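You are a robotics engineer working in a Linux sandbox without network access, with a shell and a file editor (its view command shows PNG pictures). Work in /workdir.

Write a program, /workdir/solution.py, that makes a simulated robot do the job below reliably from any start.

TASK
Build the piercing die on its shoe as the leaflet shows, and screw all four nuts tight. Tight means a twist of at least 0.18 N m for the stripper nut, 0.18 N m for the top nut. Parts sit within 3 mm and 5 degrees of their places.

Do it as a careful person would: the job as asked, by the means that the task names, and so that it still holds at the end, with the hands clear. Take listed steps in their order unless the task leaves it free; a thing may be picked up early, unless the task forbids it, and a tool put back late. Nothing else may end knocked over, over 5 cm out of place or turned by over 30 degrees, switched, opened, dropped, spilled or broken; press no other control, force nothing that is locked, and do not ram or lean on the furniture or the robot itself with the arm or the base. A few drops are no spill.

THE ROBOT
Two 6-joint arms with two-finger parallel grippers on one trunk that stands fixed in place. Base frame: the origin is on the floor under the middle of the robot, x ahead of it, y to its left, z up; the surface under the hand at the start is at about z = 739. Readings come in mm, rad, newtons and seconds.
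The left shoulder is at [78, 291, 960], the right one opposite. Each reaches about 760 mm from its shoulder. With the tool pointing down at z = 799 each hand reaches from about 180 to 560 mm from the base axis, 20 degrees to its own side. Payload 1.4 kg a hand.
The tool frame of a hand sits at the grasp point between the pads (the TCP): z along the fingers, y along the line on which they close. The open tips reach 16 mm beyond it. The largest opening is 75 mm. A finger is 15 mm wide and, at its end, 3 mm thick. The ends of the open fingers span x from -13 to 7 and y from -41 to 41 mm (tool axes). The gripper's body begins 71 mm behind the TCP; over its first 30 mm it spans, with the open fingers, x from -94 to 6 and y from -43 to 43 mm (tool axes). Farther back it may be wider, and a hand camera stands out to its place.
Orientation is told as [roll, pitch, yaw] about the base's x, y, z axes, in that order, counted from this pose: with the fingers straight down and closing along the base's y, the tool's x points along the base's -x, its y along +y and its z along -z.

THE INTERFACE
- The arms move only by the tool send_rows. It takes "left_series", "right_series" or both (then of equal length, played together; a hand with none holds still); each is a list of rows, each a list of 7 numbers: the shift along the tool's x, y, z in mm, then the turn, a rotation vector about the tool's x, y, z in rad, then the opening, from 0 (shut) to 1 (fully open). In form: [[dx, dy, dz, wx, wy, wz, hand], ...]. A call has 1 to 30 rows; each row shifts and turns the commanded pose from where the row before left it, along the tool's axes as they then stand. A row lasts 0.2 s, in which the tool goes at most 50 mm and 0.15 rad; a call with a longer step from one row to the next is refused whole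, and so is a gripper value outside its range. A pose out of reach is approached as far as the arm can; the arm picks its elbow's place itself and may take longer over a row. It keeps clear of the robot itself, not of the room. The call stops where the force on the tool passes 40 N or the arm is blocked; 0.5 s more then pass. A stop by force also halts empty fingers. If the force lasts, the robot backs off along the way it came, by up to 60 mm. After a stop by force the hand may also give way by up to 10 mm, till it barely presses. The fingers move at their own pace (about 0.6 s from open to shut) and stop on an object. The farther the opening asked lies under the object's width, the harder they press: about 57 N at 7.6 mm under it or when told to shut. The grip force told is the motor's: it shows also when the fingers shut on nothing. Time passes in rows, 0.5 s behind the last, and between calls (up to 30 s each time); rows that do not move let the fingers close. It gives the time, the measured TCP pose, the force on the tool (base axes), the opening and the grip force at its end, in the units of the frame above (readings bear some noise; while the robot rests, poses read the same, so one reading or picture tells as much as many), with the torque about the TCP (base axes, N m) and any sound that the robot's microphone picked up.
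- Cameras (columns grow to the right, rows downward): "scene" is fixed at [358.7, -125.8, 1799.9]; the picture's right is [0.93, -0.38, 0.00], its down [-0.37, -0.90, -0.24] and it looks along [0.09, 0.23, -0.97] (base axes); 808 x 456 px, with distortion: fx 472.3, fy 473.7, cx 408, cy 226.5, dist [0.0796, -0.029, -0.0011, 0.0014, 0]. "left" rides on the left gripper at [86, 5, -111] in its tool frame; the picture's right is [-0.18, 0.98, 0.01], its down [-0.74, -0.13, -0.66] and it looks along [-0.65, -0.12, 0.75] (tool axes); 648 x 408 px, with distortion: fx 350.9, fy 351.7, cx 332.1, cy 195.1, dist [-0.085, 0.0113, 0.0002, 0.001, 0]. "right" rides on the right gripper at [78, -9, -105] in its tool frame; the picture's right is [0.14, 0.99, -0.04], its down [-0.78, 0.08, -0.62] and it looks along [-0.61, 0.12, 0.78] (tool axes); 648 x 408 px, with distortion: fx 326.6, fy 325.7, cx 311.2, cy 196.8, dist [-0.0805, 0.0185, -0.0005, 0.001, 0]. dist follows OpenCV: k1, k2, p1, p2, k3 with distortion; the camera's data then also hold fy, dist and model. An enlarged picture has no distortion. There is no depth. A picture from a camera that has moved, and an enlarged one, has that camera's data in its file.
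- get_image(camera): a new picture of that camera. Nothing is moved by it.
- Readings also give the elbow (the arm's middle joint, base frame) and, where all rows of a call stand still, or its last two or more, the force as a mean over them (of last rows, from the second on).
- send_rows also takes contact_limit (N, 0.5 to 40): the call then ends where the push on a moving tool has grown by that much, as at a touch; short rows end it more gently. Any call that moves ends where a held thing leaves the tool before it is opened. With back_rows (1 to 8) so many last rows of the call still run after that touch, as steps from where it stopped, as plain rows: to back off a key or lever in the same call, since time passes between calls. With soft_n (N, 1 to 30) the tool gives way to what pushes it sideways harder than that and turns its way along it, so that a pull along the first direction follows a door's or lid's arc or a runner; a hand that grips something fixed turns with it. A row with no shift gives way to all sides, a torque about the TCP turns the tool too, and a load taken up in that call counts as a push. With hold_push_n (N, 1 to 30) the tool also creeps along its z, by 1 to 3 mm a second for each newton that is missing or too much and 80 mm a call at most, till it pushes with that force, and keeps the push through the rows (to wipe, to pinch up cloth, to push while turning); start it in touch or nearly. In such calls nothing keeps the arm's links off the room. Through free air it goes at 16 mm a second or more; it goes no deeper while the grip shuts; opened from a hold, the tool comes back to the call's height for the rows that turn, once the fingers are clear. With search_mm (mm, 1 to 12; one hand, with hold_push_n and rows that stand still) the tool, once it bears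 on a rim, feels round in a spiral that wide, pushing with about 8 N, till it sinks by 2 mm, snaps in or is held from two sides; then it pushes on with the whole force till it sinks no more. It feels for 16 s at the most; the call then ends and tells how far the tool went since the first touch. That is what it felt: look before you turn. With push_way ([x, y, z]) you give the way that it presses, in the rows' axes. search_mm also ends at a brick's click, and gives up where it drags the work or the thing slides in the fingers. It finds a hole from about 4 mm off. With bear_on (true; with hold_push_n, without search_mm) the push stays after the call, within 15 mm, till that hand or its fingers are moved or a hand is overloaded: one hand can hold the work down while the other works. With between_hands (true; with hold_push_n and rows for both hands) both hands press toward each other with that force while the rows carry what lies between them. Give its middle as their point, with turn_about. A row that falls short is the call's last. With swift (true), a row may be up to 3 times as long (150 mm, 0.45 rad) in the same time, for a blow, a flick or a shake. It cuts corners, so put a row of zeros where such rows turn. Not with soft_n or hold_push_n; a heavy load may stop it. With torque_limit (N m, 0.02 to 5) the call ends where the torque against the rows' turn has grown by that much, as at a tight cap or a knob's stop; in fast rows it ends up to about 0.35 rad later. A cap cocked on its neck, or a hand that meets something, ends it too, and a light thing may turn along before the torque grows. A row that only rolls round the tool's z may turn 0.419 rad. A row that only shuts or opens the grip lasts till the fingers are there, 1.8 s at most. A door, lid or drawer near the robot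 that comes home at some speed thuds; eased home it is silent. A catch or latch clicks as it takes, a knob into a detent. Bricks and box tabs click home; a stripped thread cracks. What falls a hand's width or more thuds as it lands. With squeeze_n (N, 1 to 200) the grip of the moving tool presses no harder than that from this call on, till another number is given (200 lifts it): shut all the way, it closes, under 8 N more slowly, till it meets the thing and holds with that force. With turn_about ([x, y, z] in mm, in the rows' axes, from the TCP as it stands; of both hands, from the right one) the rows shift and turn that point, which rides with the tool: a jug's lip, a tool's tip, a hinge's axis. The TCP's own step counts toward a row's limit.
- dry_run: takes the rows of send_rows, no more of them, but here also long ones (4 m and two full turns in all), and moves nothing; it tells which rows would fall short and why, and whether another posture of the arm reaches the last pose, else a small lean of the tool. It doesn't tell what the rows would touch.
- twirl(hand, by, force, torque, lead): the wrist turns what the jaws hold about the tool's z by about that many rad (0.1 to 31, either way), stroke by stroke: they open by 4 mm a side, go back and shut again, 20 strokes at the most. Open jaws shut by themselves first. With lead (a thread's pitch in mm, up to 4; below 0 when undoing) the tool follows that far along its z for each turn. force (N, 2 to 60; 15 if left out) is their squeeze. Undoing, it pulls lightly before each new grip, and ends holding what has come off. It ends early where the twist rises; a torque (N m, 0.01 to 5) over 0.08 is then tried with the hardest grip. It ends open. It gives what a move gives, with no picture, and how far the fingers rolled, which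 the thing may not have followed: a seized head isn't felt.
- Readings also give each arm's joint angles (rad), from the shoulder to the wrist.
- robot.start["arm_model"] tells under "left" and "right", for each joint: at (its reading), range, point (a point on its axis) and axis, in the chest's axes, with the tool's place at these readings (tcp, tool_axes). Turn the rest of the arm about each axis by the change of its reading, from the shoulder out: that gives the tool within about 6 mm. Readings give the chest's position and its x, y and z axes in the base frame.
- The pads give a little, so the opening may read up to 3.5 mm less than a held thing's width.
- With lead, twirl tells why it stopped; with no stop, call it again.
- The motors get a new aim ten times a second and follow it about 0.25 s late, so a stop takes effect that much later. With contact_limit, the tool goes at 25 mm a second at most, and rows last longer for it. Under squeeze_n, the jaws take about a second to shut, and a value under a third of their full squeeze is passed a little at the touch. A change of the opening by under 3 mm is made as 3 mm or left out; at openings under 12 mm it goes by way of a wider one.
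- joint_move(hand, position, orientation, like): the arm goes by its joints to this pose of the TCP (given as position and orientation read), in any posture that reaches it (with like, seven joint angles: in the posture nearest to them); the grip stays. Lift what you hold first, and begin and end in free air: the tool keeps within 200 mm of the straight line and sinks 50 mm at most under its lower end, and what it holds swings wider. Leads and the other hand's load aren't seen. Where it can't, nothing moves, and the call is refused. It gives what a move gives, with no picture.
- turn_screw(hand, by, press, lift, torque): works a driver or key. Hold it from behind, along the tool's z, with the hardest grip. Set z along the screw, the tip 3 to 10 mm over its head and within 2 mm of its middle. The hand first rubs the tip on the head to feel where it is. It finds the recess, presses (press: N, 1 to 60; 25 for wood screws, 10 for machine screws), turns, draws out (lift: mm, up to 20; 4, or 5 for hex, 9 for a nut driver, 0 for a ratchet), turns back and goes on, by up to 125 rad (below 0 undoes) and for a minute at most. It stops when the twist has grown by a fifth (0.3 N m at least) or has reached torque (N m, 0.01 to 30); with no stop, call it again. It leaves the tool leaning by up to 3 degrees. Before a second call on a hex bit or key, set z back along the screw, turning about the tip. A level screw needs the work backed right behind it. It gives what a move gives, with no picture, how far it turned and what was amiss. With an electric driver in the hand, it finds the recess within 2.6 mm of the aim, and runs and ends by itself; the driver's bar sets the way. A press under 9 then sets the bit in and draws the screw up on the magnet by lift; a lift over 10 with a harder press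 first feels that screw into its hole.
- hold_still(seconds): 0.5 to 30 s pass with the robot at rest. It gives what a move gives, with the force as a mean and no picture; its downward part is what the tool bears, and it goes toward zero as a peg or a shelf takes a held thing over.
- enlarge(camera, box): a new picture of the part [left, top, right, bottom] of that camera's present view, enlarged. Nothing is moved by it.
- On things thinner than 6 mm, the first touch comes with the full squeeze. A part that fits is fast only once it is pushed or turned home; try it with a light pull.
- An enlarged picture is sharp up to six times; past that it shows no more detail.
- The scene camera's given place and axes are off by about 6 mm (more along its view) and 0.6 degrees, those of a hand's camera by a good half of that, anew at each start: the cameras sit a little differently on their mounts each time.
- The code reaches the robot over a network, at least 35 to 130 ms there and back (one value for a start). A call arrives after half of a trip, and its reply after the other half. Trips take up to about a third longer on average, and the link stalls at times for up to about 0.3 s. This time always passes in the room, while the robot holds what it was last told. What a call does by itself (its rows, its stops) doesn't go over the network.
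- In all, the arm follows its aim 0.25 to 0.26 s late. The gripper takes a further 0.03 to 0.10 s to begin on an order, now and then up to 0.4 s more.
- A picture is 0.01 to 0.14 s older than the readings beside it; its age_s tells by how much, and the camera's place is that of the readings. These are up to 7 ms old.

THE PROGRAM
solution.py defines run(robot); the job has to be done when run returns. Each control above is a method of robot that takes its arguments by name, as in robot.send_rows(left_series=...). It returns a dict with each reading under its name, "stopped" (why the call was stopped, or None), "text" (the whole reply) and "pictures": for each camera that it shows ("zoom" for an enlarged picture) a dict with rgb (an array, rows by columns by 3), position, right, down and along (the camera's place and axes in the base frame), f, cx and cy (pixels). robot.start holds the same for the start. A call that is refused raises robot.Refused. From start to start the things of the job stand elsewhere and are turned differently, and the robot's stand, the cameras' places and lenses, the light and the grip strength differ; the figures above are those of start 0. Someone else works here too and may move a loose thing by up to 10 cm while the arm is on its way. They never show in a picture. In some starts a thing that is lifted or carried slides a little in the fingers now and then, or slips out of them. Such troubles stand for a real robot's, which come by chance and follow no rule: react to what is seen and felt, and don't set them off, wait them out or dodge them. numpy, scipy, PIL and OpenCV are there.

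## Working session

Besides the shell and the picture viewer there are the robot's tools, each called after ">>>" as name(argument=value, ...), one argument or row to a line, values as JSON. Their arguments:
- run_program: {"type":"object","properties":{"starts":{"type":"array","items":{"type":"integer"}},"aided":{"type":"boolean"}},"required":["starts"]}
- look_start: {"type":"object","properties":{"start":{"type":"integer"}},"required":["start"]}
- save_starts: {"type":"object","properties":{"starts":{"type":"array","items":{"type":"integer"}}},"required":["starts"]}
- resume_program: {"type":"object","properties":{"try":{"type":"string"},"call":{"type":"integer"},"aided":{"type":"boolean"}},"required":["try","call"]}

Start 0 reads:
clock: 0.0
left_position: [299.4, 147.3, 1014.6]
left_orientation: [-0.012, 0.0, -0.007]
left_contact_force: [0.3, 0.3, -0.5]
left_ft_torque: [-0.02, -0.01, 0.01]
left_opening: 75.0
left_finger_force: 0.0
left_joint angles: [0.49, 0.195, 0.0, 1.473, 1.468, 1.56, 0.483]
left_elbow: [123.1, 266.2, 1219.0]
right_position: [316.0, -108.1, 960.7]
right_orientation: [0.01, -0.002, 0.008]
right_contact_force: [-2.0, -1.3, 0.3]
right_ft_torque: [0.0, 0.02, 0.0]
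right_opening: 75.0
right_finger_force: 0.1
right_joint angles: [0.565, 0.318, 0.0, 1.532, 1.285, 1.562, 0.559]
right_elbow: [146.0, -245.0, 1210.9]
chest position: [-0.0, -0.0, 960.0]
chest axes: [[1.0, 0.0, 0.0], [0.0, 1.0, 0.0], [0.0, 0.0, 1.0]]
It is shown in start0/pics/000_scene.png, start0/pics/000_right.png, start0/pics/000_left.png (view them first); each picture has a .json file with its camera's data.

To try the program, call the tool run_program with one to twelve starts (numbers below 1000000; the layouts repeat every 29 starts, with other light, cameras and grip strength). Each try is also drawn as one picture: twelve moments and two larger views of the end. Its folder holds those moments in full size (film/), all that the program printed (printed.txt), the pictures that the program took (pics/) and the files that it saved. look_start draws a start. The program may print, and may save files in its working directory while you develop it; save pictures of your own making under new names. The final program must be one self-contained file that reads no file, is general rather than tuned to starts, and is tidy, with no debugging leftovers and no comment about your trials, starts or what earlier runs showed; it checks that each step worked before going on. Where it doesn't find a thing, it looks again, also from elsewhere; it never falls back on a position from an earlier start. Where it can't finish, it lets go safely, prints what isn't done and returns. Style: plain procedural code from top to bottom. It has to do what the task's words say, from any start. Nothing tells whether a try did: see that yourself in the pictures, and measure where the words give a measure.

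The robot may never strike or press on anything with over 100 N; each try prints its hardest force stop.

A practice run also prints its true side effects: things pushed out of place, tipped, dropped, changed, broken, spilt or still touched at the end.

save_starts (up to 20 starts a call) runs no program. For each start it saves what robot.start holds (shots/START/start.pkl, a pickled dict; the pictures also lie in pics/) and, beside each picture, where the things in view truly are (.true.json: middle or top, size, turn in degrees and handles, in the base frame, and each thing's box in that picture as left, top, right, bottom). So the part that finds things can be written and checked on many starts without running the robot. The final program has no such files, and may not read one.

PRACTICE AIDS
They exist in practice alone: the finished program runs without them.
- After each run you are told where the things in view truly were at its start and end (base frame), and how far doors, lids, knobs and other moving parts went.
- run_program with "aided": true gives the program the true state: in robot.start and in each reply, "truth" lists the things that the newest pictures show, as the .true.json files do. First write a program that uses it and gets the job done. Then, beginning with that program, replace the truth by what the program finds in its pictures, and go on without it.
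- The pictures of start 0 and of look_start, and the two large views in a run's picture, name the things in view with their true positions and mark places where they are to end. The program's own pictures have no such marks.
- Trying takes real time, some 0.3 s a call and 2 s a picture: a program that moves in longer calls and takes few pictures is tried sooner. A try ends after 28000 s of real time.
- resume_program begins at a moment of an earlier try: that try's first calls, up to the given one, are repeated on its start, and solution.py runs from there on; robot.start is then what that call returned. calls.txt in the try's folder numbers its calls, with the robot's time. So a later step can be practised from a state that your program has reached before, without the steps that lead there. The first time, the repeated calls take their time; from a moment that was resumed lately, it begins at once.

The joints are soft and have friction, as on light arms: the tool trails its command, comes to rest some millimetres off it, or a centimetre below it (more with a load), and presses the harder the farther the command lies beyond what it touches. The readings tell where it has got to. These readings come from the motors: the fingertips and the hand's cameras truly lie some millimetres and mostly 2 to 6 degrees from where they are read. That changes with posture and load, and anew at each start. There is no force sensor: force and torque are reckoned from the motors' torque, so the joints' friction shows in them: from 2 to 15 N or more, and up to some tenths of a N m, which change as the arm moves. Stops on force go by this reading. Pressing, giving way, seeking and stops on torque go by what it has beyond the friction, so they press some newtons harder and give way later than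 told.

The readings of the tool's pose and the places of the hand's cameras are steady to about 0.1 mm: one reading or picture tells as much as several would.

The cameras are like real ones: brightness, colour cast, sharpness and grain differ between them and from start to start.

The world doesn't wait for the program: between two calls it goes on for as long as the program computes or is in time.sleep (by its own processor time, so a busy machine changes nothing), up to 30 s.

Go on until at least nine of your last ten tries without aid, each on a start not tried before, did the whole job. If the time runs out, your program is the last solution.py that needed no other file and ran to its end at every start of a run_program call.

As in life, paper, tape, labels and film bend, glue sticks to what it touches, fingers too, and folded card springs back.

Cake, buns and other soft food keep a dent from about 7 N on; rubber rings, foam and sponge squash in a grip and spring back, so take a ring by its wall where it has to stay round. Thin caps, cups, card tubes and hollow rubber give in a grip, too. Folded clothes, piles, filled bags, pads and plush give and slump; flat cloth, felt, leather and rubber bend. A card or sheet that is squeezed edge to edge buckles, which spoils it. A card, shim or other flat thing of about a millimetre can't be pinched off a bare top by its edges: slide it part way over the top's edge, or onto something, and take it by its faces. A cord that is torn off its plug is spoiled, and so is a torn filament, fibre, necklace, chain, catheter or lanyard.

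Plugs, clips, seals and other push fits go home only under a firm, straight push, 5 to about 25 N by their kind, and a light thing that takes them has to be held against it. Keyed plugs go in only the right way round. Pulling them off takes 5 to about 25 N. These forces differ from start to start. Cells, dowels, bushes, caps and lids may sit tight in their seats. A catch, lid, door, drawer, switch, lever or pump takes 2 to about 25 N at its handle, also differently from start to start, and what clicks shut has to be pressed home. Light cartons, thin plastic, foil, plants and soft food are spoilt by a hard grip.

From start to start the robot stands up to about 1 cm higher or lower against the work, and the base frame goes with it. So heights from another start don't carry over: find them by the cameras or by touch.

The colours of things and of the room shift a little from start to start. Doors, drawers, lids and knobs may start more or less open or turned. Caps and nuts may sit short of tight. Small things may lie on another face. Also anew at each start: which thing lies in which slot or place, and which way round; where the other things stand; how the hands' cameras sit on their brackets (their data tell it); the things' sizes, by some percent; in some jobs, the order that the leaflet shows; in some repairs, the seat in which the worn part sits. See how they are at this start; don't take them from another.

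```bash
cd /workdir && ls -laR . | head -50 && cat start0/pics/*.json && nproc && free -g && python3 -c "import cv2, scipy, numpy; print(cv2.__version__, scipy.__version__, numpy.__version__)"; pip list 2>/dev/null | head -80
```

```text
.:
total 16
drwxr-xr-x  4 agent agent 4096 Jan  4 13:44 .
drwxr-xr-x 22 root  root  4096 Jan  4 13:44 ..
drwxr-xr-x  2 agent agent 4096 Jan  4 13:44 pics
drwxr-xr-x  3 agent agent 4096 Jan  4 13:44 start0

./pics:
total 8
drwxr-xr-x 2 agent agent 4096 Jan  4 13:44 .
drwxr-xr-x 4 agent agent 4096 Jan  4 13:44 ..

./start0:
total 12
drwxr-xr-x 3 agent agent 4096 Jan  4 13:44 .
drwxr-xr-x 4 agent agent 4096 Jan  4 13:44 ..
drwxr-xr-x 2 agent agent 4096 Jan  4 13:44 pics

./start0/pics:
total 1256
drwxr-xr-x 2 agent agent   4096 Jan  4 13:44 .
drwxr-xr-x 3 agent agent   4096 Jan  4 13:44 ..
-rw-r--r-- 1 agent agent    274 Jan  1  1970 000_left.json
-rw-r--r-- 1 agent agent 372259 Jan  1  1970 000_left.png
-rw-r--r-- 1 agent agent    274 Jan  1  1970 000_right.json
-rw-r--r-- 1 agent agent 318138 Jan  1  1970 000_right.png
-rw-r--r-- 1 agent agent    275 Jan  1  1970 000_scene.json
-rw-r--r-- 1 agent agent 569576 Jan  1  1970 000_scene.png
{"position": [214.1, 153.9, 1123.9], "right": [0.1828, 0.9829, -0.0215], "down": [0.7418, -0.1235, 0.6591], "along": [0.6451, -0.1365, -0.7518], "f": 350.9, "cx": 332.1, "cy": 195.1, "fy": 351.7, "dist": [-0.085, 0.0113, 0.0002, 0.001, 0], "model": "radial", "age_s": 0.034}{"position": [238.8, -118.6, 1066.3], "right": [-0.1496, 0.9873, 0.0532], "down": [0.778, 0.0843, 0.6226], "along": [0.6102, 0.1346, -0.7808], "f": 326.6, "cx": 311.2, "cy": 196.8, "fy": 325.7, "dist": [-0.0805, 0.0185, -0.0005, 0.001, 0], "model": "radial", "age_s": 0.043}{"position": [358.7, -125.8, 1799.9], "right": [0.9255, -0.3788,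 0.0], "down": [-0.3673, -0.8973, -0.2449], "along": [0.0928, 0.2267, -0.9695], "f": 472.3, "cx": 408.0, "cy": 226.5, "fy": 473.7, "dist": [0.0796, -0.029, -0.0011, 0.0014, 0], "model": "radial", "age_s": 0.055}2
               total        used        free      shared  buff/cache   available
Mem:               3           0           3           0           0           3
Swap:              0           0           0
4.12.0 1.16.1 2.3.5
```

View /workdir/start0/pics/000_scene.png

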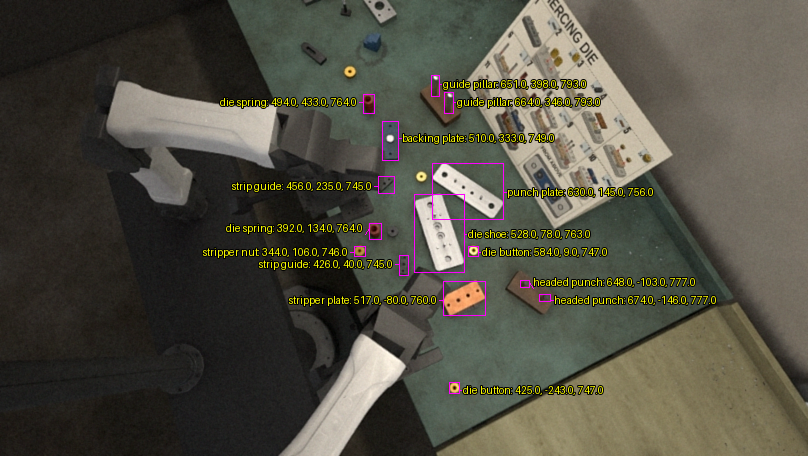

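View /workdir/start0/pics/000_right.png

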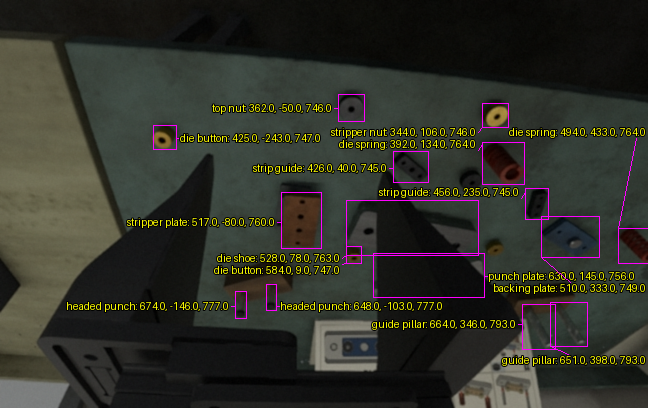

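View /workdir/start0/pics/000_left.png

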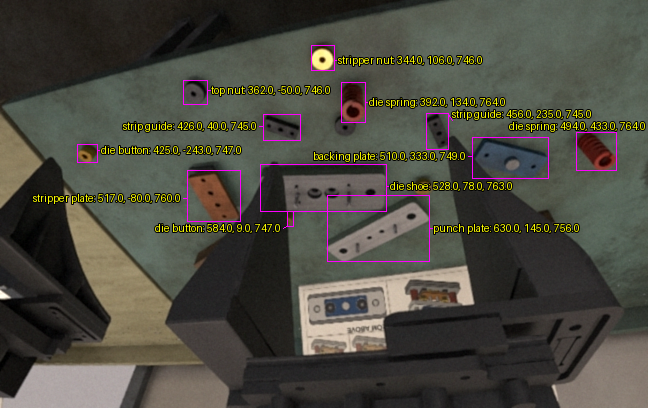

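>>> save_starts(
  starts=[0,1,2,3,4,5,6,7,8,9,10,11,12,13,14,15,16,17,18,19],
)

```text
shots/0: start.pkl, pics/000_scene.true.json, pics/000_right.true.json, pics/000_left.true.json
shots/1: start.pkl, pics/000_scene.true.json, pics/000_right.true.json, pics/000_left.true.json
shots/2: start.pkl, pics/000_scene.true.json, pics/000_right.true.json, pics/000_left.true.json
shots/3: start.pkl, pics/000_scene.true.json, pics/000_right.true.json, pics/000_left.true.json
shots/4: start.pkl, pics/000_scene.true.json, pics/000_right.true.json, pics/000_left.true.json
shots/5: start.pkl, pics/000_scene.true.json, pics/000_right.true.json, pics/000_left.true.json
shots/6: start.pkl, pics/000_scene.true.json, pics/000_right.true.json, pics/000_left.true.json
shots/7: start.pkl, pics/000_scene.true.json, pics/000_right.true.json, pics/000_left.true.json
shots/8: start.pkl, pics/000_scene.true.json, pics/000_right.true.json, pics/000_left.true.json
shots/9: start.pkl, pics/000_scene.true.json, pics/000_right.true.json, pics/000_left.true.json
shots/10: start.pkl, pics/000_scene.true.json, pics/000_right.true.json, pics/000_left.true.json
shots/11: start.pkl, pics/000_scene.true.json, pics/000_right.true.json, pics/000_left.true.json
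shots/12: start.pkl, pics/000_scene.true.json, pics/000_right.true.json, pics/000_left.true.json
shots/13: start.pkl, pics/000_scene.true.json, pics/000_right.true.json, pics/000_left.true.json
shots/14: start.pkl, pics/000_scene.true.json, pics/000_right.true.json, pics/000_left.true.json
shots/15: start.pkl, pics/000_scene.true.json, pics/000_right.true.json, pics/000_left.true.json
shots/16: start.pkl, pics/000_scene.true.json, pics/000_right.true.json, pics/000_left.true.json
shots/17: start.pkl, pics/000_scene.true.json, pics/000_right.true.json, pics/000_left.true.json
shots/18: start.pkl, pics/000_scene.true.json, pics/000_right.true.json, pics/000_left.true.json
shots/19: start.pkl, pics/000_scene.true.json, pics/000_right.true.json, pics/000_left.true.json
```

```bash
cd /workdir && cat > solution.py <<'EOF'
import numpy as np, pickle
from PIL import Image
def run(robot):
    print({k:(v if k not in('pictures',) else list(v)) for k,v in robot.start.items()})
    boxes={'leaf':[460,0,690,230],'leafa':[470,0,605,100],'leafb':[490,60,625,160],'leafc':[550,60,685,160],'leafd':[510,130,645,230],'shoe':[380,180,515,280],'pp':[410,150,545,226],'pil':[350,60,485,160],'pun':[430,255,565,331],'sg':[330,200,465,276]}
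    for k,b in boxes.items():
        r=robot.enlarge(camera='scene',box=b)
        p=r['pictures']['zoom']
        print(k,p['rgb'].shape,{a:c for a,c in p.items() if a!='rgb'}, r['text'])
        Image.fromarray(p['rgb']).save('z_%s.png'%k)
EOF
```

```text
(no output)
```

>>> run_program(
  starts=[0],
  aided=true,
)

```text
start 0: the program ran to its end; ended at 2 s after 10 calls; force stops 0; side effects: none; picture: runs/002_start0/film.png
truly, at the start (base frame, mm): die shoe middle [528.0, 78.0, 763.0], turned -95.0 degrees; stripper plate middle [517.0, -80.0, 760.0], turned 4.0 degrees; punch plate middle [630.0, 145.0, 756.0], turned 122.0 degrees; backing plate middle [510.0, 333.0, 749.0], turned 68.0 degrees; die button middle [425.0, -243.0, 747.0], turned 170.0 degrees; strip guide middle [426.0, 40.0, 745.0], turned -30.0 degrees; guide pillar middle [651.0, 398.0, 793.0], turned 52.0 degrees; die spring middle [494.0, 433.0, 764.0], turned 163.0 degrees; headed punch middle [648.0, -103.0, 777.0], turned -88.0 degrees; die button middle [584.0, 9.0, 747.0], turned 97.0 degrees; strip guide middle [456.0, 235.0, 745.0], turned -69.0 degrees; guide pillar middle [664.0, 346.0, 793.0], turned 75.0 degrees; die spring middle [392.0, 134.0, 764.0], turned 178.0 degrees; headed punch middle [674.0, -146.0, 777.0], turned 170.0 degrees; stripper nut middle [344.0, 106.0, 746.0], turned -18.0 degrees; top nut middle [362.0, -50.0, 746.0], turned 112.0 degrees
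truly, at the end (base frame, mm): die shoe middle [528.0, 78.0, 763.0], turned -95.0 degrees; stripper plate middle [517.0, -80.0, 760.0], turned 4.0 degrees; punch plate middle [630.0, 145.0, 756.0], turned 122.0 degrees; backing plate middle [510.0, 333.0, 749.0], turned 68.0 degrees; die button middle [425.0, -243.0, 747.0], turned 170.0 degrees; strip guide middle [426.0, 40.0, 745.0], turned -30.0 degrees; guide pillar middle [651.0, 398.0, 793.0], turned 52.0 degrees; die spring middle [494.0, 433.0, 764.0], turned 163.0 degrees; headed punch middle [648.0, -103.0, 777.0], turned -88.0 degrees; die button middle [584.0, 9.0, 747.0], turned 97.0 degrees; strip guide middle [456.0, 235.0, 745.0], turned -69.0 degrees; guide pillar middle [664.0, 346.0, 793.0], turned 75.0 degrees; die spring middle [392.0, 134.0, 764.0], turned 178.0 degrees; headed punch middle [674.0, -146.0, 777.0], turned 170.0 degrees; stripper nut middle [344.0, 106.0, 746.0], turned -18.0 degrees; top nut middle [362.0, -50.0, 746.0], turned 112.0 degrees
2195.6, 'cx': -186.1, 'cy': 1029.9, 'age_s': 0.048} 4.65 times; it has an f, cx and cy of its own
leafb (455, 808, 3) {'position': array([ 358.7, -125.8, 1799.9]), 'right': array([ 0.9255, -0.3788,  0.    ]), 'down': array([-0.3673, -0.8973, -0.2449]), 'along': array([ 0.0928,  0.2267, -0.9695]), 'f': 2176.1, 'cx': -273.3, 'cy': 754.8, 'age_s': 0.057} 4.61 times; it has an f, cx and cy of its own
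leafc (455, 808, 3) {'position': array([ 358.7, -125.8, 1799.9]), 'right': array([ 0.9255, -0.3788,  0.    ]), 'down': array([-0.3673, -0.8973, -0.2449]), 'along': array([ 0.0928,  0.2267, -0.9695]), 'f': 2179.6, 'cx': -540.4, 'cy': 752.7, 'age_s': 0.057} 4.61 times; it has an f, cx and cy of its own
leafd (455, 808, 3) {'position': array([ 358.7, -125.8, 1799.9]), 'right': array([ 0.9255, -0.3788,  0.    ]), 'down': array([-0.3673, -0.8973, -0.2449]), 'along': array([ 0.0928,  0.2267, -0.9695]), 'f': 2172.5, 'cx': -363.2, 'cy': 438.9, 'age_s': 0.057} 4.60 times; it has an f, cx and cy of its own
shoe (455, 808, 3) {'position': array([ 358.7, -125.8, 1799.9]), 'right': array([ 0.9255, -0.3788,  0.    ]), 'down': array([-0.3673, -0.8973, -0.2449]), 'along': array([ 0.0928,  0.2267, -0.9695]), 'f': 2158.5, 'cx': 224.7, 'cy': 211.6, 'age_s': 0.066} 4.57 times; it has an f, cx and cy of its own
pp (455, 808, 3) {'position': array([ 358.7, -125.8, 1799.9]), 'right': array([ 0.9255, -0.3788,  0.    ]), 'down': array([-0.3673, -0.8973, -0.2449]), 'along': array([ 0.0928,  0.2267, -0.9695]), 'f': 2843.6, 'cx': -11.6, 'cy': 458.1, 'age_s': 0.049} 6.02 times; it has an f, cx and cy of its own
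pil (455, 808, 3) {'position': array([ 358.7, -125.8, 1799.9]), 'right': array([ 0.9255, -0.3788,  0.    ]), 'down': array([-0.3673, -0.8973, -0.2449]), 'along': array([ 0.0928,  0.2267, -0.9695]), 'f': 2188.5, 'cx': 360.4, 'cy': 761.0, 'age_s': 0.069} 4.63 times; it has an f, cx and cy of its own
pun (455, 808, 3) {'position': array([ 358.7, -125.8, 1799.9]), 'right': array([ 0.9255, -0.3788,  0.    ]), 'down': array([-0.3673, -0.8973, -0.2449]), 'along': array([ 0.0928,  0.2267, -0.9695]), 'f': 2843.6, 'cx': -130.2, 'cy': -169.7, 'age_s': 0.099} 6.02 times; it has an f, cx and cy of its own
sg (455, 808, 3) {'position': array([ 358.7, -125.8, 1799.9]), 'right': array([ 0.9255, -0.3788,  0.    ]), 'down': array([-0.3673, -0.8973, -0.2449]), 'along': array([ 0.0928,  0.2267, -0.9695]), 'f': 2831.3, 'cx': 466.7, 'cy': 158.9, 'age_s': 0.062} 5.99 times; it has an f, cx and cy of its own
```

```bash
cd /workdir && find runs | head -50; head -c 9000 runs/002_start0/printed.txt; echo; cat shots/0/pics/000_scene.true.json
```

```text
runs
runs/002_start0
runs/002_start0/z_pun.png
runs/002_start0/z_shoe.png
runs/002_start0/z_leaf.png
runs/002_start0/film
runs/002_start0/film/01_0s.png
runs/002_start0/film/03_0s.png
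runs/002_start0/film/07_2s.png
runs/002_start0/film/06_2s.png
runs/002_start0/film/09_2s.png
runs/002_start0/film/02_0s.png
runs/002_start0/film/00_0s.png
runs/002_start0/film/04_0s.png
runs/002_start0/film/05_0s.png
runs/002_start0/film/10_2s.png
runs/002_start0/film/11_2s.png
runs/002_start0/film/08_2s.png
runs/002_start0/calls.txt
runs/002_start0/z_leafd.png
runs/002_start0/solution.py
runs/002_start0/z_sg.png
runs/002_start0/z_pil.png
runs/002_start0/z_leafc.png
runs/002_start0/z_pp.png
runs/002_start0/printed.txt
runs/002_start0/z_leafb.png
runs/002_start0/pics
runs/002_start0/pics/007_zoom.json
runs/002_start0/pics/004_zoom.png
runs/002_start0/pics/008_zoom.png
runs/002_start0/pics/000_scene.png
runs/002_start0/pics/003_zoom.json
runs/002_start0/pics/005_zoom.png
runs/002_start0/pics/000_left.json
runs/002_start0/pics/000_left.png
runs/002_start0/pics/002_zoom.json
runs/002_start0/pics/000_scene.json
runs/002_start0/pics/007_zoom.png
runs/002_start0/pics/010_zoom.json
runs/002_start0/pics/008_zoom.json
runs/002_start0/pics/009_zoom.png
runs/002_start0/pics/000_right.png
runs/002_start0/pics/001_zoom.png
runs/002_start0/pics/001_zoom.json
runs/002_start0/pics/006_zoom.json
runs/002_start0/pics/006_zoom.png
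runs/002_start0/pics/004_zoom.json
runs/002_start0/pics/010_zoom.png
runs/002_start0/pics/003_zoom.png
{'stopped': None, 'text': 'clock: 0.0\nleft_position: [299.4, 147.3, 1014.6]\nleft_orientation: [-0.012, 0.0, -0.007]\nleft_contact_force: [0.3, 0.3, -0.5]\nleft_ft_torque: [-0.02, -0.01, 0.01]\nleft_opening: 75.0\nleft_finger_force: 0.0\nleft_joint angles: [0.49, 0.195, 0.0, 1.473, 1.468, 1.56, 0.483]\nleft_elbow: [123.1, 266.2, 1219.0]\nright_position: [316.0, -108.1, 960.7]\nright_orientation: [0.01, -0.002, 0.008]\nright_contact_force: [-2.0, -1.3, 0.3]\nright_ft_torque: [0.0, 0.02, 0.0]\nright_opening: 75.0\nright_finger_force: 0.1\nright_joint angles: [0.565, 0.318, 0.0, 1.532, 1.285, 1.562, 0.559]\nright_elbow: [146.0, -245.0, 1210.9]\nchest position: [-0.0, -0.0, 960.0]\nchest axes: [[1.0, 0.0, 0.0], [0.0, 1.0, 0.0], [0.0, 0.0, 1.0]]', 'clock': 0.0, 'left_position': [299.4, 147.3, 1014.6], 'left_orientation': [-0.012, 0.0, -0.007], 'left_contact_force': [0.3, 0.3, -0.5], 'left_ft_torque': [-0.02, -0.01, 0.01], 'left_opening': 75.0, 'left_finger_force': 0.0, 'left_joint angles': [0.49, 0.195, 0.0, 1.473, 1.468, 1.56, 0.483], 'left_elbow': [123.1, 266.2, 1219.0], 'right_position': [316.0, -108.1, 960.7], 'right_orientation': [0.01, -0.002, 0.008], 'right_contact_force': [-2.0, -1.3, 0.3], 'right_ft_torque': [0.0, 0.02, 0.0], 'right_opening': 75.0, 'right_finger_force': 0.1, 'right_joint angles': [0.565, 0.318, 0.0, 1.532, 1.285, 1.562, 0.559], 'right_elbow': [146.0, -245.0, 1210.9], 'chest position': [-0.0, -0.0, 960.0], 'chest axes': [[1.0, 0.0, 0.0], [0.0, 1.0, 0.0], [0.0, 0.0, 1.0]], 'truth': [{'name': 'die shoe', 'centre': [528.0, 78.0, 763.0], 'size': [172.0, 66.0, 48.0], 'yaw': -95.0, 'tilt': 0, 'foot_top_z': [739.0, 787.0]}, {'name': 'stripper plate', 'centre':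 [517.0, -80.0, 760.0], 'size': [88.0, 44.0, 8.0], 'yaw': 4.0, 'tilt': 0, 'foot_top_z': [756.0, 764.0]}, {'name': 'punch plate', 'centre': [630.0, 145.0, 756.0], 'size': [172.0, 50.0, 34.0], 'yaw': 122.0, 'tilt': 0, 'foot_top_z': [739.0, 773.0]}, {'name': 'backing plate', 'centre': [510.0, 333.0, 749.0], 'size': [96.0, 38.0, 20.0], 'yaw': 68.0, 'tilt': 0, 'foot_top_z': [739.0, 759.0]}, {'name': 'die button', 'centre': [425.0, -243.0, 747.0], 'size': [20.0, 20.0, 16.0], 'yaw': 170.0, 'tilt': 0, 'foot_top_z': [739.0, 755.0]}, {'name': 'strip guide', 'centre': [426.0, 40.0, 745.0], 'size': [16.0, 44.0, 11.0], 'yaw': -30.0, 'tilt': 0, 'foot_top_z': [739.0, 750.0]}, {'name': 'guide pillar', 'centre': [651.0, 398.0, 793.0], 'size': [14.0, 14.0, 92.0], 'yaw': 52.0, 'tilt': 0, 'foot_top_z': [747.0, 839.0]}, {'name': 'die spring', 'centre': [494.0, 433.0, 764.0], 'size': [25.0, 25.0, 50.0], 'yaw': 163.0, 'tilt': 0, 'foot_top_z': [739.0, 789.0]}, {'name': 'headed punch', 'centre': [648.0, -103.0, 777.0], 'size': [13.0, 13.0, 59.0], 'yaw': -88.0, 'tilt': 0, 'foot_top_z': [747.0, 806.0]}, {'name': 'die button', 'centre': [584.0, 9.0, 747.0], 'size': [20.0, 20.0, 16.0], 'yaw': 97.0, 'tilt': 0, 'foot_top_z': [739.0, 755.0]}, {'name': 'strip guide', 'centre': [456.0, 235.0, 745.0], 'size': [16.0, 44.0, 11.0], 'yaw': -69.0, 'tilt': 0, 'foot_top_z': [739.0, 750.0]}, {'name': 'guide pillar', 'centre': [664.0, 346.0, 793.0], 'size': [14.0, 14.0, 92.0], 'yaw': 75.0, 'tilt': 0, 'foot_top_z': [747.0, 839.0]}, {'name': 'die spring', 'centre': [392.0, 134.0, 764.0], 'size': [25.0, 25.0, 50.0], 'yaw': 178.0, 'tilt': 0, 'foot_top_z': [739.0, 789.0]}, {'name': 'headed punch', 'centre': [674.0, -146.0, 777.0], 'size': [13.0, 13.0, 59.0], 'yaw': 170.0, 'tilt': 0, 'foot_top_z': [747.0, 806.0]}, {'name':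 'stripper nut', 'centre': [344.0, 106.0, 746.0], 'size': [24.0, 24.0, 14.0], 'yaw': -18.0, 'tilt': 0, 'foot_top_z': [739.0, 753.0]}, {'name': 'top nut', 'centre': [362.0, -50.0, 746.0], 'size': [26.0, 26.0, 14.0], 'yaw': 112.0, 'tilt': 0, 'foot_top_z': [739.0, 753.0]}], 'pictures': ['scene', 'right', 'left'], 'arm_model': {'left': {'at': [0.49061, 0.19495, 0.0, 1.47376, 1.46747, 1.5605, 0.48328], 'range': [[-2.58309, 3.01942], [-1.53589, 2.05949], [0.0, 0.0], [0.03491, 3.05433], [-1.53589, 1.53589], [0.03491, 3.10669], [-2.05949, 2.05949]], 'point': [[60.0, 300.0, -40.9], [77.6, 290.6, 0.0], [77.6, 290.6, 0.0], [122.7, 266.5, 259.0], [343.0, 148.8, 294.7], [378.2, 130.1, 221.0], [343.3, 148.3, 185.4]], 'axis': [[0.0, 0.0, -1.0], [0.4711, 0.8821, 0.0], [0.0, 0.0, 0.0], [0.4711, 0.8821, 0.0], [0.4711, 0.8821, 0.0], [0.8821, -0.4711, 0.0053], [0.0002, 0.0116, 0.9999]], 'slides': [False, False, False, False, False, False, False], 'tcp': [299.3, 147.1, 54.5], 'tool_axes': [[-1.0, 0.0073, 0.0001], [0.0073, 0.9999, -0.0116], [-0.0002, -0.0116, -0.9999]]}, 'right': {'at': [0.56636, 0.31782, 0.0, 1.5317, 1.28509, 1.5619, 0.55798], 'range': [[-2.58309, 3.01942], [-1.53589, 2.05949], [0.0, 0.0], [0.03491, 3.05433], [-1.53589, 1.53589], [0.03491, 3.10669], [-2.05949, 2.05949]], 'point': [[60.0, -300.0, -40.9], [76.9, -289.2, 0.0], [76.9, -289.2, 0.0], [146.5, -245.0, 250.8], [359.2, -109.8, 241.0], [393.0, -88.3, 167.3], [359.7, -109.1, 131.7]], 'axis': [[0.0, 0.0, 1.0], [-0.5365, 0.8439, 0.0], [0.0, 0.0, 0.0], [-0.5365, 0.8439, 0.0], [-0.5365, 0.8439, 0.0], [-0.8439, -0.5365, -0.0069], [0.001, 0.0112, -0.9999]], 'slides': [False, False, False, False, False, False, False], 'tcp': [315.8, -108.0, 0.7], 'tool_axes': [[-1.0, -0.0084, -0.0011], [-0.0084, 0.9999, 0.0112], [0.001, 0.0112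, -0.9999]]}}}
leaf (455, 808, 3) {'position': array([ 358.7, -125.8, 1799.9]), 'right': array([ 0.9255, -0.3788,  0.    ]), 'down': array([-0.3673, -0.8973, -0.2449]), 'along': array([ 0.0928,  0.2267, -0.9695]), 'f': 954.6, 'cx': 74.8, 'cy': 447.9, 'age_s': 0.105} 2.02 times; it has an f, cx and cy of its own
leafa (455, 808, 3) {'position': array([ 358.7, -125.8, 1799.9]), 'right': array([ 0.9255, -0.3788,  0.    ]), 'down': array([-0.3673, -0.8973, -0.2449]), 'along': array([ 0.0928,  0.2267, -0.9695]), 'f': 2195.6, 'cx': -186.1, 'cy': 1029.9, 'age_s': 0.048} 4.65 times; it has an f, cx and cy of its own
leafb (455, 808, 3) {'position': array([ 358.7, -125.8, 1799.9]), 'right': array([ 0.9255, -0.3788,  0.    ]), 'down': array([-0.3673, -0.8973, -0.2449]), 'along': array([ 0.0928,  0.2267, -0.9695]), 'f': 2176.1, 'cx': -273.3, 'cy': 754.8, 'age_s': 0.057} 4.61 times; it has an f, cx and cy of its own
leafc (455, 808, 3) {'position': array([ 358.7, -125.8, 1799.9]), 'right': array([ 0.9255, -0.3788,  0.    ]), 'down': array([-0.3673, -0.8973, -0.2449]), 'along': array([ 0.0928,  0.2267, -0.9695]), 'f': 2179.6, 'cx': -540.4, 'cy': 752.7, 'age_s': 0.057} 4.61 times; it has an f, cx and cy of its own
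leafd (455, 808, 3) {'position': array([ 358.7, -125.8, 1799.9]), 'right': array([ 0.9255, -0.3788,  0.    ]), 'down': array([-0.3673, -0.8973, -0.2449]), 'along': array([ 0.0928,  0.2267, -0.9695]), 'f': 2172.5, 'cx': -363.2, 'cy': 438.9, 'age_s': 0.057} 4.60 times; it has an f, cx and cy of its own
shoe (455, 808, 3) {'position': array([ 358.7, -125.8, 1799.9]), 'right': array([ 0.9255, -0.3788,  0.    ]), 'down': array([-0.3673, -0.8973, -0.2449]), 'along': array([ 0.0928,  0.2267, -0.9695]), 'f': 2158.5, 'cx': 224.7, 'cy': 211.6, 'age_s': 0.066} 4.57 times; it has an f, cx and cy of its own
pp (455, 808, 3) {'position': array([ 358.7, -125.8, 1799.9]), 'right': array([ 0.9255, -0.3788,  0.    ]), 'down': array([-0.3673, -0.8973, -0.2449]), 'along': array([ 0.0928,  0.2267, -0.9695]), 'f': 2843.6, 'cx': -11.6, 'cy': 458.1, 'age_s': 0.049} 6.02 times; it has an f, cx and cy of its own
pil (455, 808, 3) {'position': array([ 358.7, -125.8, 1799.9]), 'right': array([ 0.9255, -0.3788,  0.    ]), 'down': array([-0.3673, -0.8973, -0.2449]), 'along': array([ 0.0928,  0.2267, -0.9695]), 'f': 2188.5, 'cx': 360.4, 'cy': 761.0, 'age_s': 0.069} 4.63 times; it has an f, cx and cy of its own
pun (455, 808, 3) {'position': array([ 358.7, -125.8, 1799.9]), 'right': array([ 0.9255, -0.3788,  0.    ]), 'down': array([-0.3673, -0.8973, -0.2449]), 'along': array([ 0.0928,  0.2267, -0.9695]), 'f': 2843.6, 'cx': -130.2, 'cy': -169.7, 'age_s': 0.099} 6.02 times; it has an f, cx and cy of its own
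sg (455, 808, 3) {'position': array([ 358.7, -125.8, 1799.9]), 'right': array([ 0.9255, -0.3788,  0.    ]), 'down': array([-0.3673, -0.8973, -0.2449]), 'along': array([ 0.0928,  0.2267, -0.9695]), 'f': 2831.3, 'cx': 466.7, 'cy': 158.9, 'age_s': 0.062} 5.99 times; it has an f, cx and cy of its own

{"time_s": 0.0, "things": [{"name": "die shoe", "centre": [528.0, 78.0, 763.0], "size": [172.0, 66.0, 48.0], "yaw": -95.0, "tilt": 0, "foot_top_z": [739.0, 787.0], "box": [414, 194, 464, 272]}, {"name": "stripper plate", "centre": [517.0, -80.0, 760.0], "size": [88.0, 44.0, 8.0], "yaw": 4.0, "tilt": 0, "foot_top_z": [756.0, 764.0], "box": [443, 281, 485, 315]}, {"name": "punch plate", "centre": [630.0, 145.0, 756.0], "size": [172.0, 50.0, 34.0], "yaw": 122.0, "tilt": 0, "foot_top_z": [739.0, 773.0], "box": [432, 163, 503, 219]}, {"name": "backing plate", "centre": [510.0, 333.0, 749.0], "size": [96.0, 38.0, 20.0], "yaw": 68.0, "tilt": 0, "foot_top_z": [739.0, 759.0], "box": [382, 121, 398, 160]}, {"name": "die button", "centre": [425.0, -243.0, 747.0], "size": [20.0, 20.0, 16.0], "yaw": 170.0, "tilt": 0, "foot_top_z": [739.0, 755.0], "box": [449, 382, 459, 393]}, {"name": "strip guide", "centre": [426.0, 40.0, 745.0], "size": [16.0, 44.0, 11.0], "yaw": -30.0, "tilt": 0, "foot_top_z": [739.0, 750.0], "box": [399, 255, 408, 275]}, {"name": "guide pillar", "centre": [651.0, 398.0, 793.0], "size": [14.0, 14.0, 92.0], "yaw": 52.0, "tilt": 0, "foot_top_z": [747.0, 839.0], "box": [431, 75, 439, 96]}, {"name": "die spring", "centre": [494.0, 433.0, 764.0], "size": [25.0, 25.0, 50.0], "yaw": 163.0, "tilt": 0, "foot_top_z": [739.0, 789.0], "box": [363, 94, 374, 113]}, {"name": "headed punch", "centre": [648.0, -103.0, 777.0], "size": [13.0, 13.0, 59.0], "yaw": -88.0, "tilt": 0, "foot_top_z":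 [747.0, 806.0], "box": [520, 280, 529, 287]}, {"name": "die button", "centre": [584.0, 9.0, 747.0], "size": [20.0, 20.0, 16.0], "yaw": 97.0, "tilt": 0, "foot_top_z": [739.0, 755.0], "box": [468, 246, 478, 256]}, {"name": "strip guide", "centre": [456.0, 235.0, 745.0], "size": [16.0, 44.0, 11.0], "yaw": -69.0, "tilt": 0, "foot_top_z": [739.0, 750.0], "box": [378, 176, 394, 193]}, {"name": "guide pillar", "centre": [664.0, 346.0, 793.0], "size": [14.0, 14.0, 92.0], "yaw": 75.0, "tilt": 0, "foot_top_z": [747.0, 839.0], "box": [444, 92, 453, 113]}, {"name": "die spring", "centre": [392.0, 134.0, 764.0], "size": [25.0, 25.0, 50.0], "yaw": 178.0, "tilt": 0, "foot_top_z": [739.0, 789.0], "box": [369, 223, 381, 239]}, {"name": "headed punch", "centre": [674.0, -146.0, 777.0], "size": [13.0, 13.0, 59.0], "yaw": 170.0, "tilt": 0, "foot_top_z": [747.0, 806.0], "box": [539, 294, 550, 301]}, {"name": "stripper nut", "centre": [344.0, 106.0, 746.0], "size": [24.0, 24.0, 14.0], "yaw": -18.0, "tilt": 0, "foot_top_z": [739.0, 753.0], "box": [354, 246, 365, 256]}, {"name": "top nut", "centre": [362.0, -50.0, 746.0], "size": [26.0, 26.0, 14.0], "yaw": 112.0, "tilt": 0, "foot_top_z": [739.0, 753.0]}]}
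```

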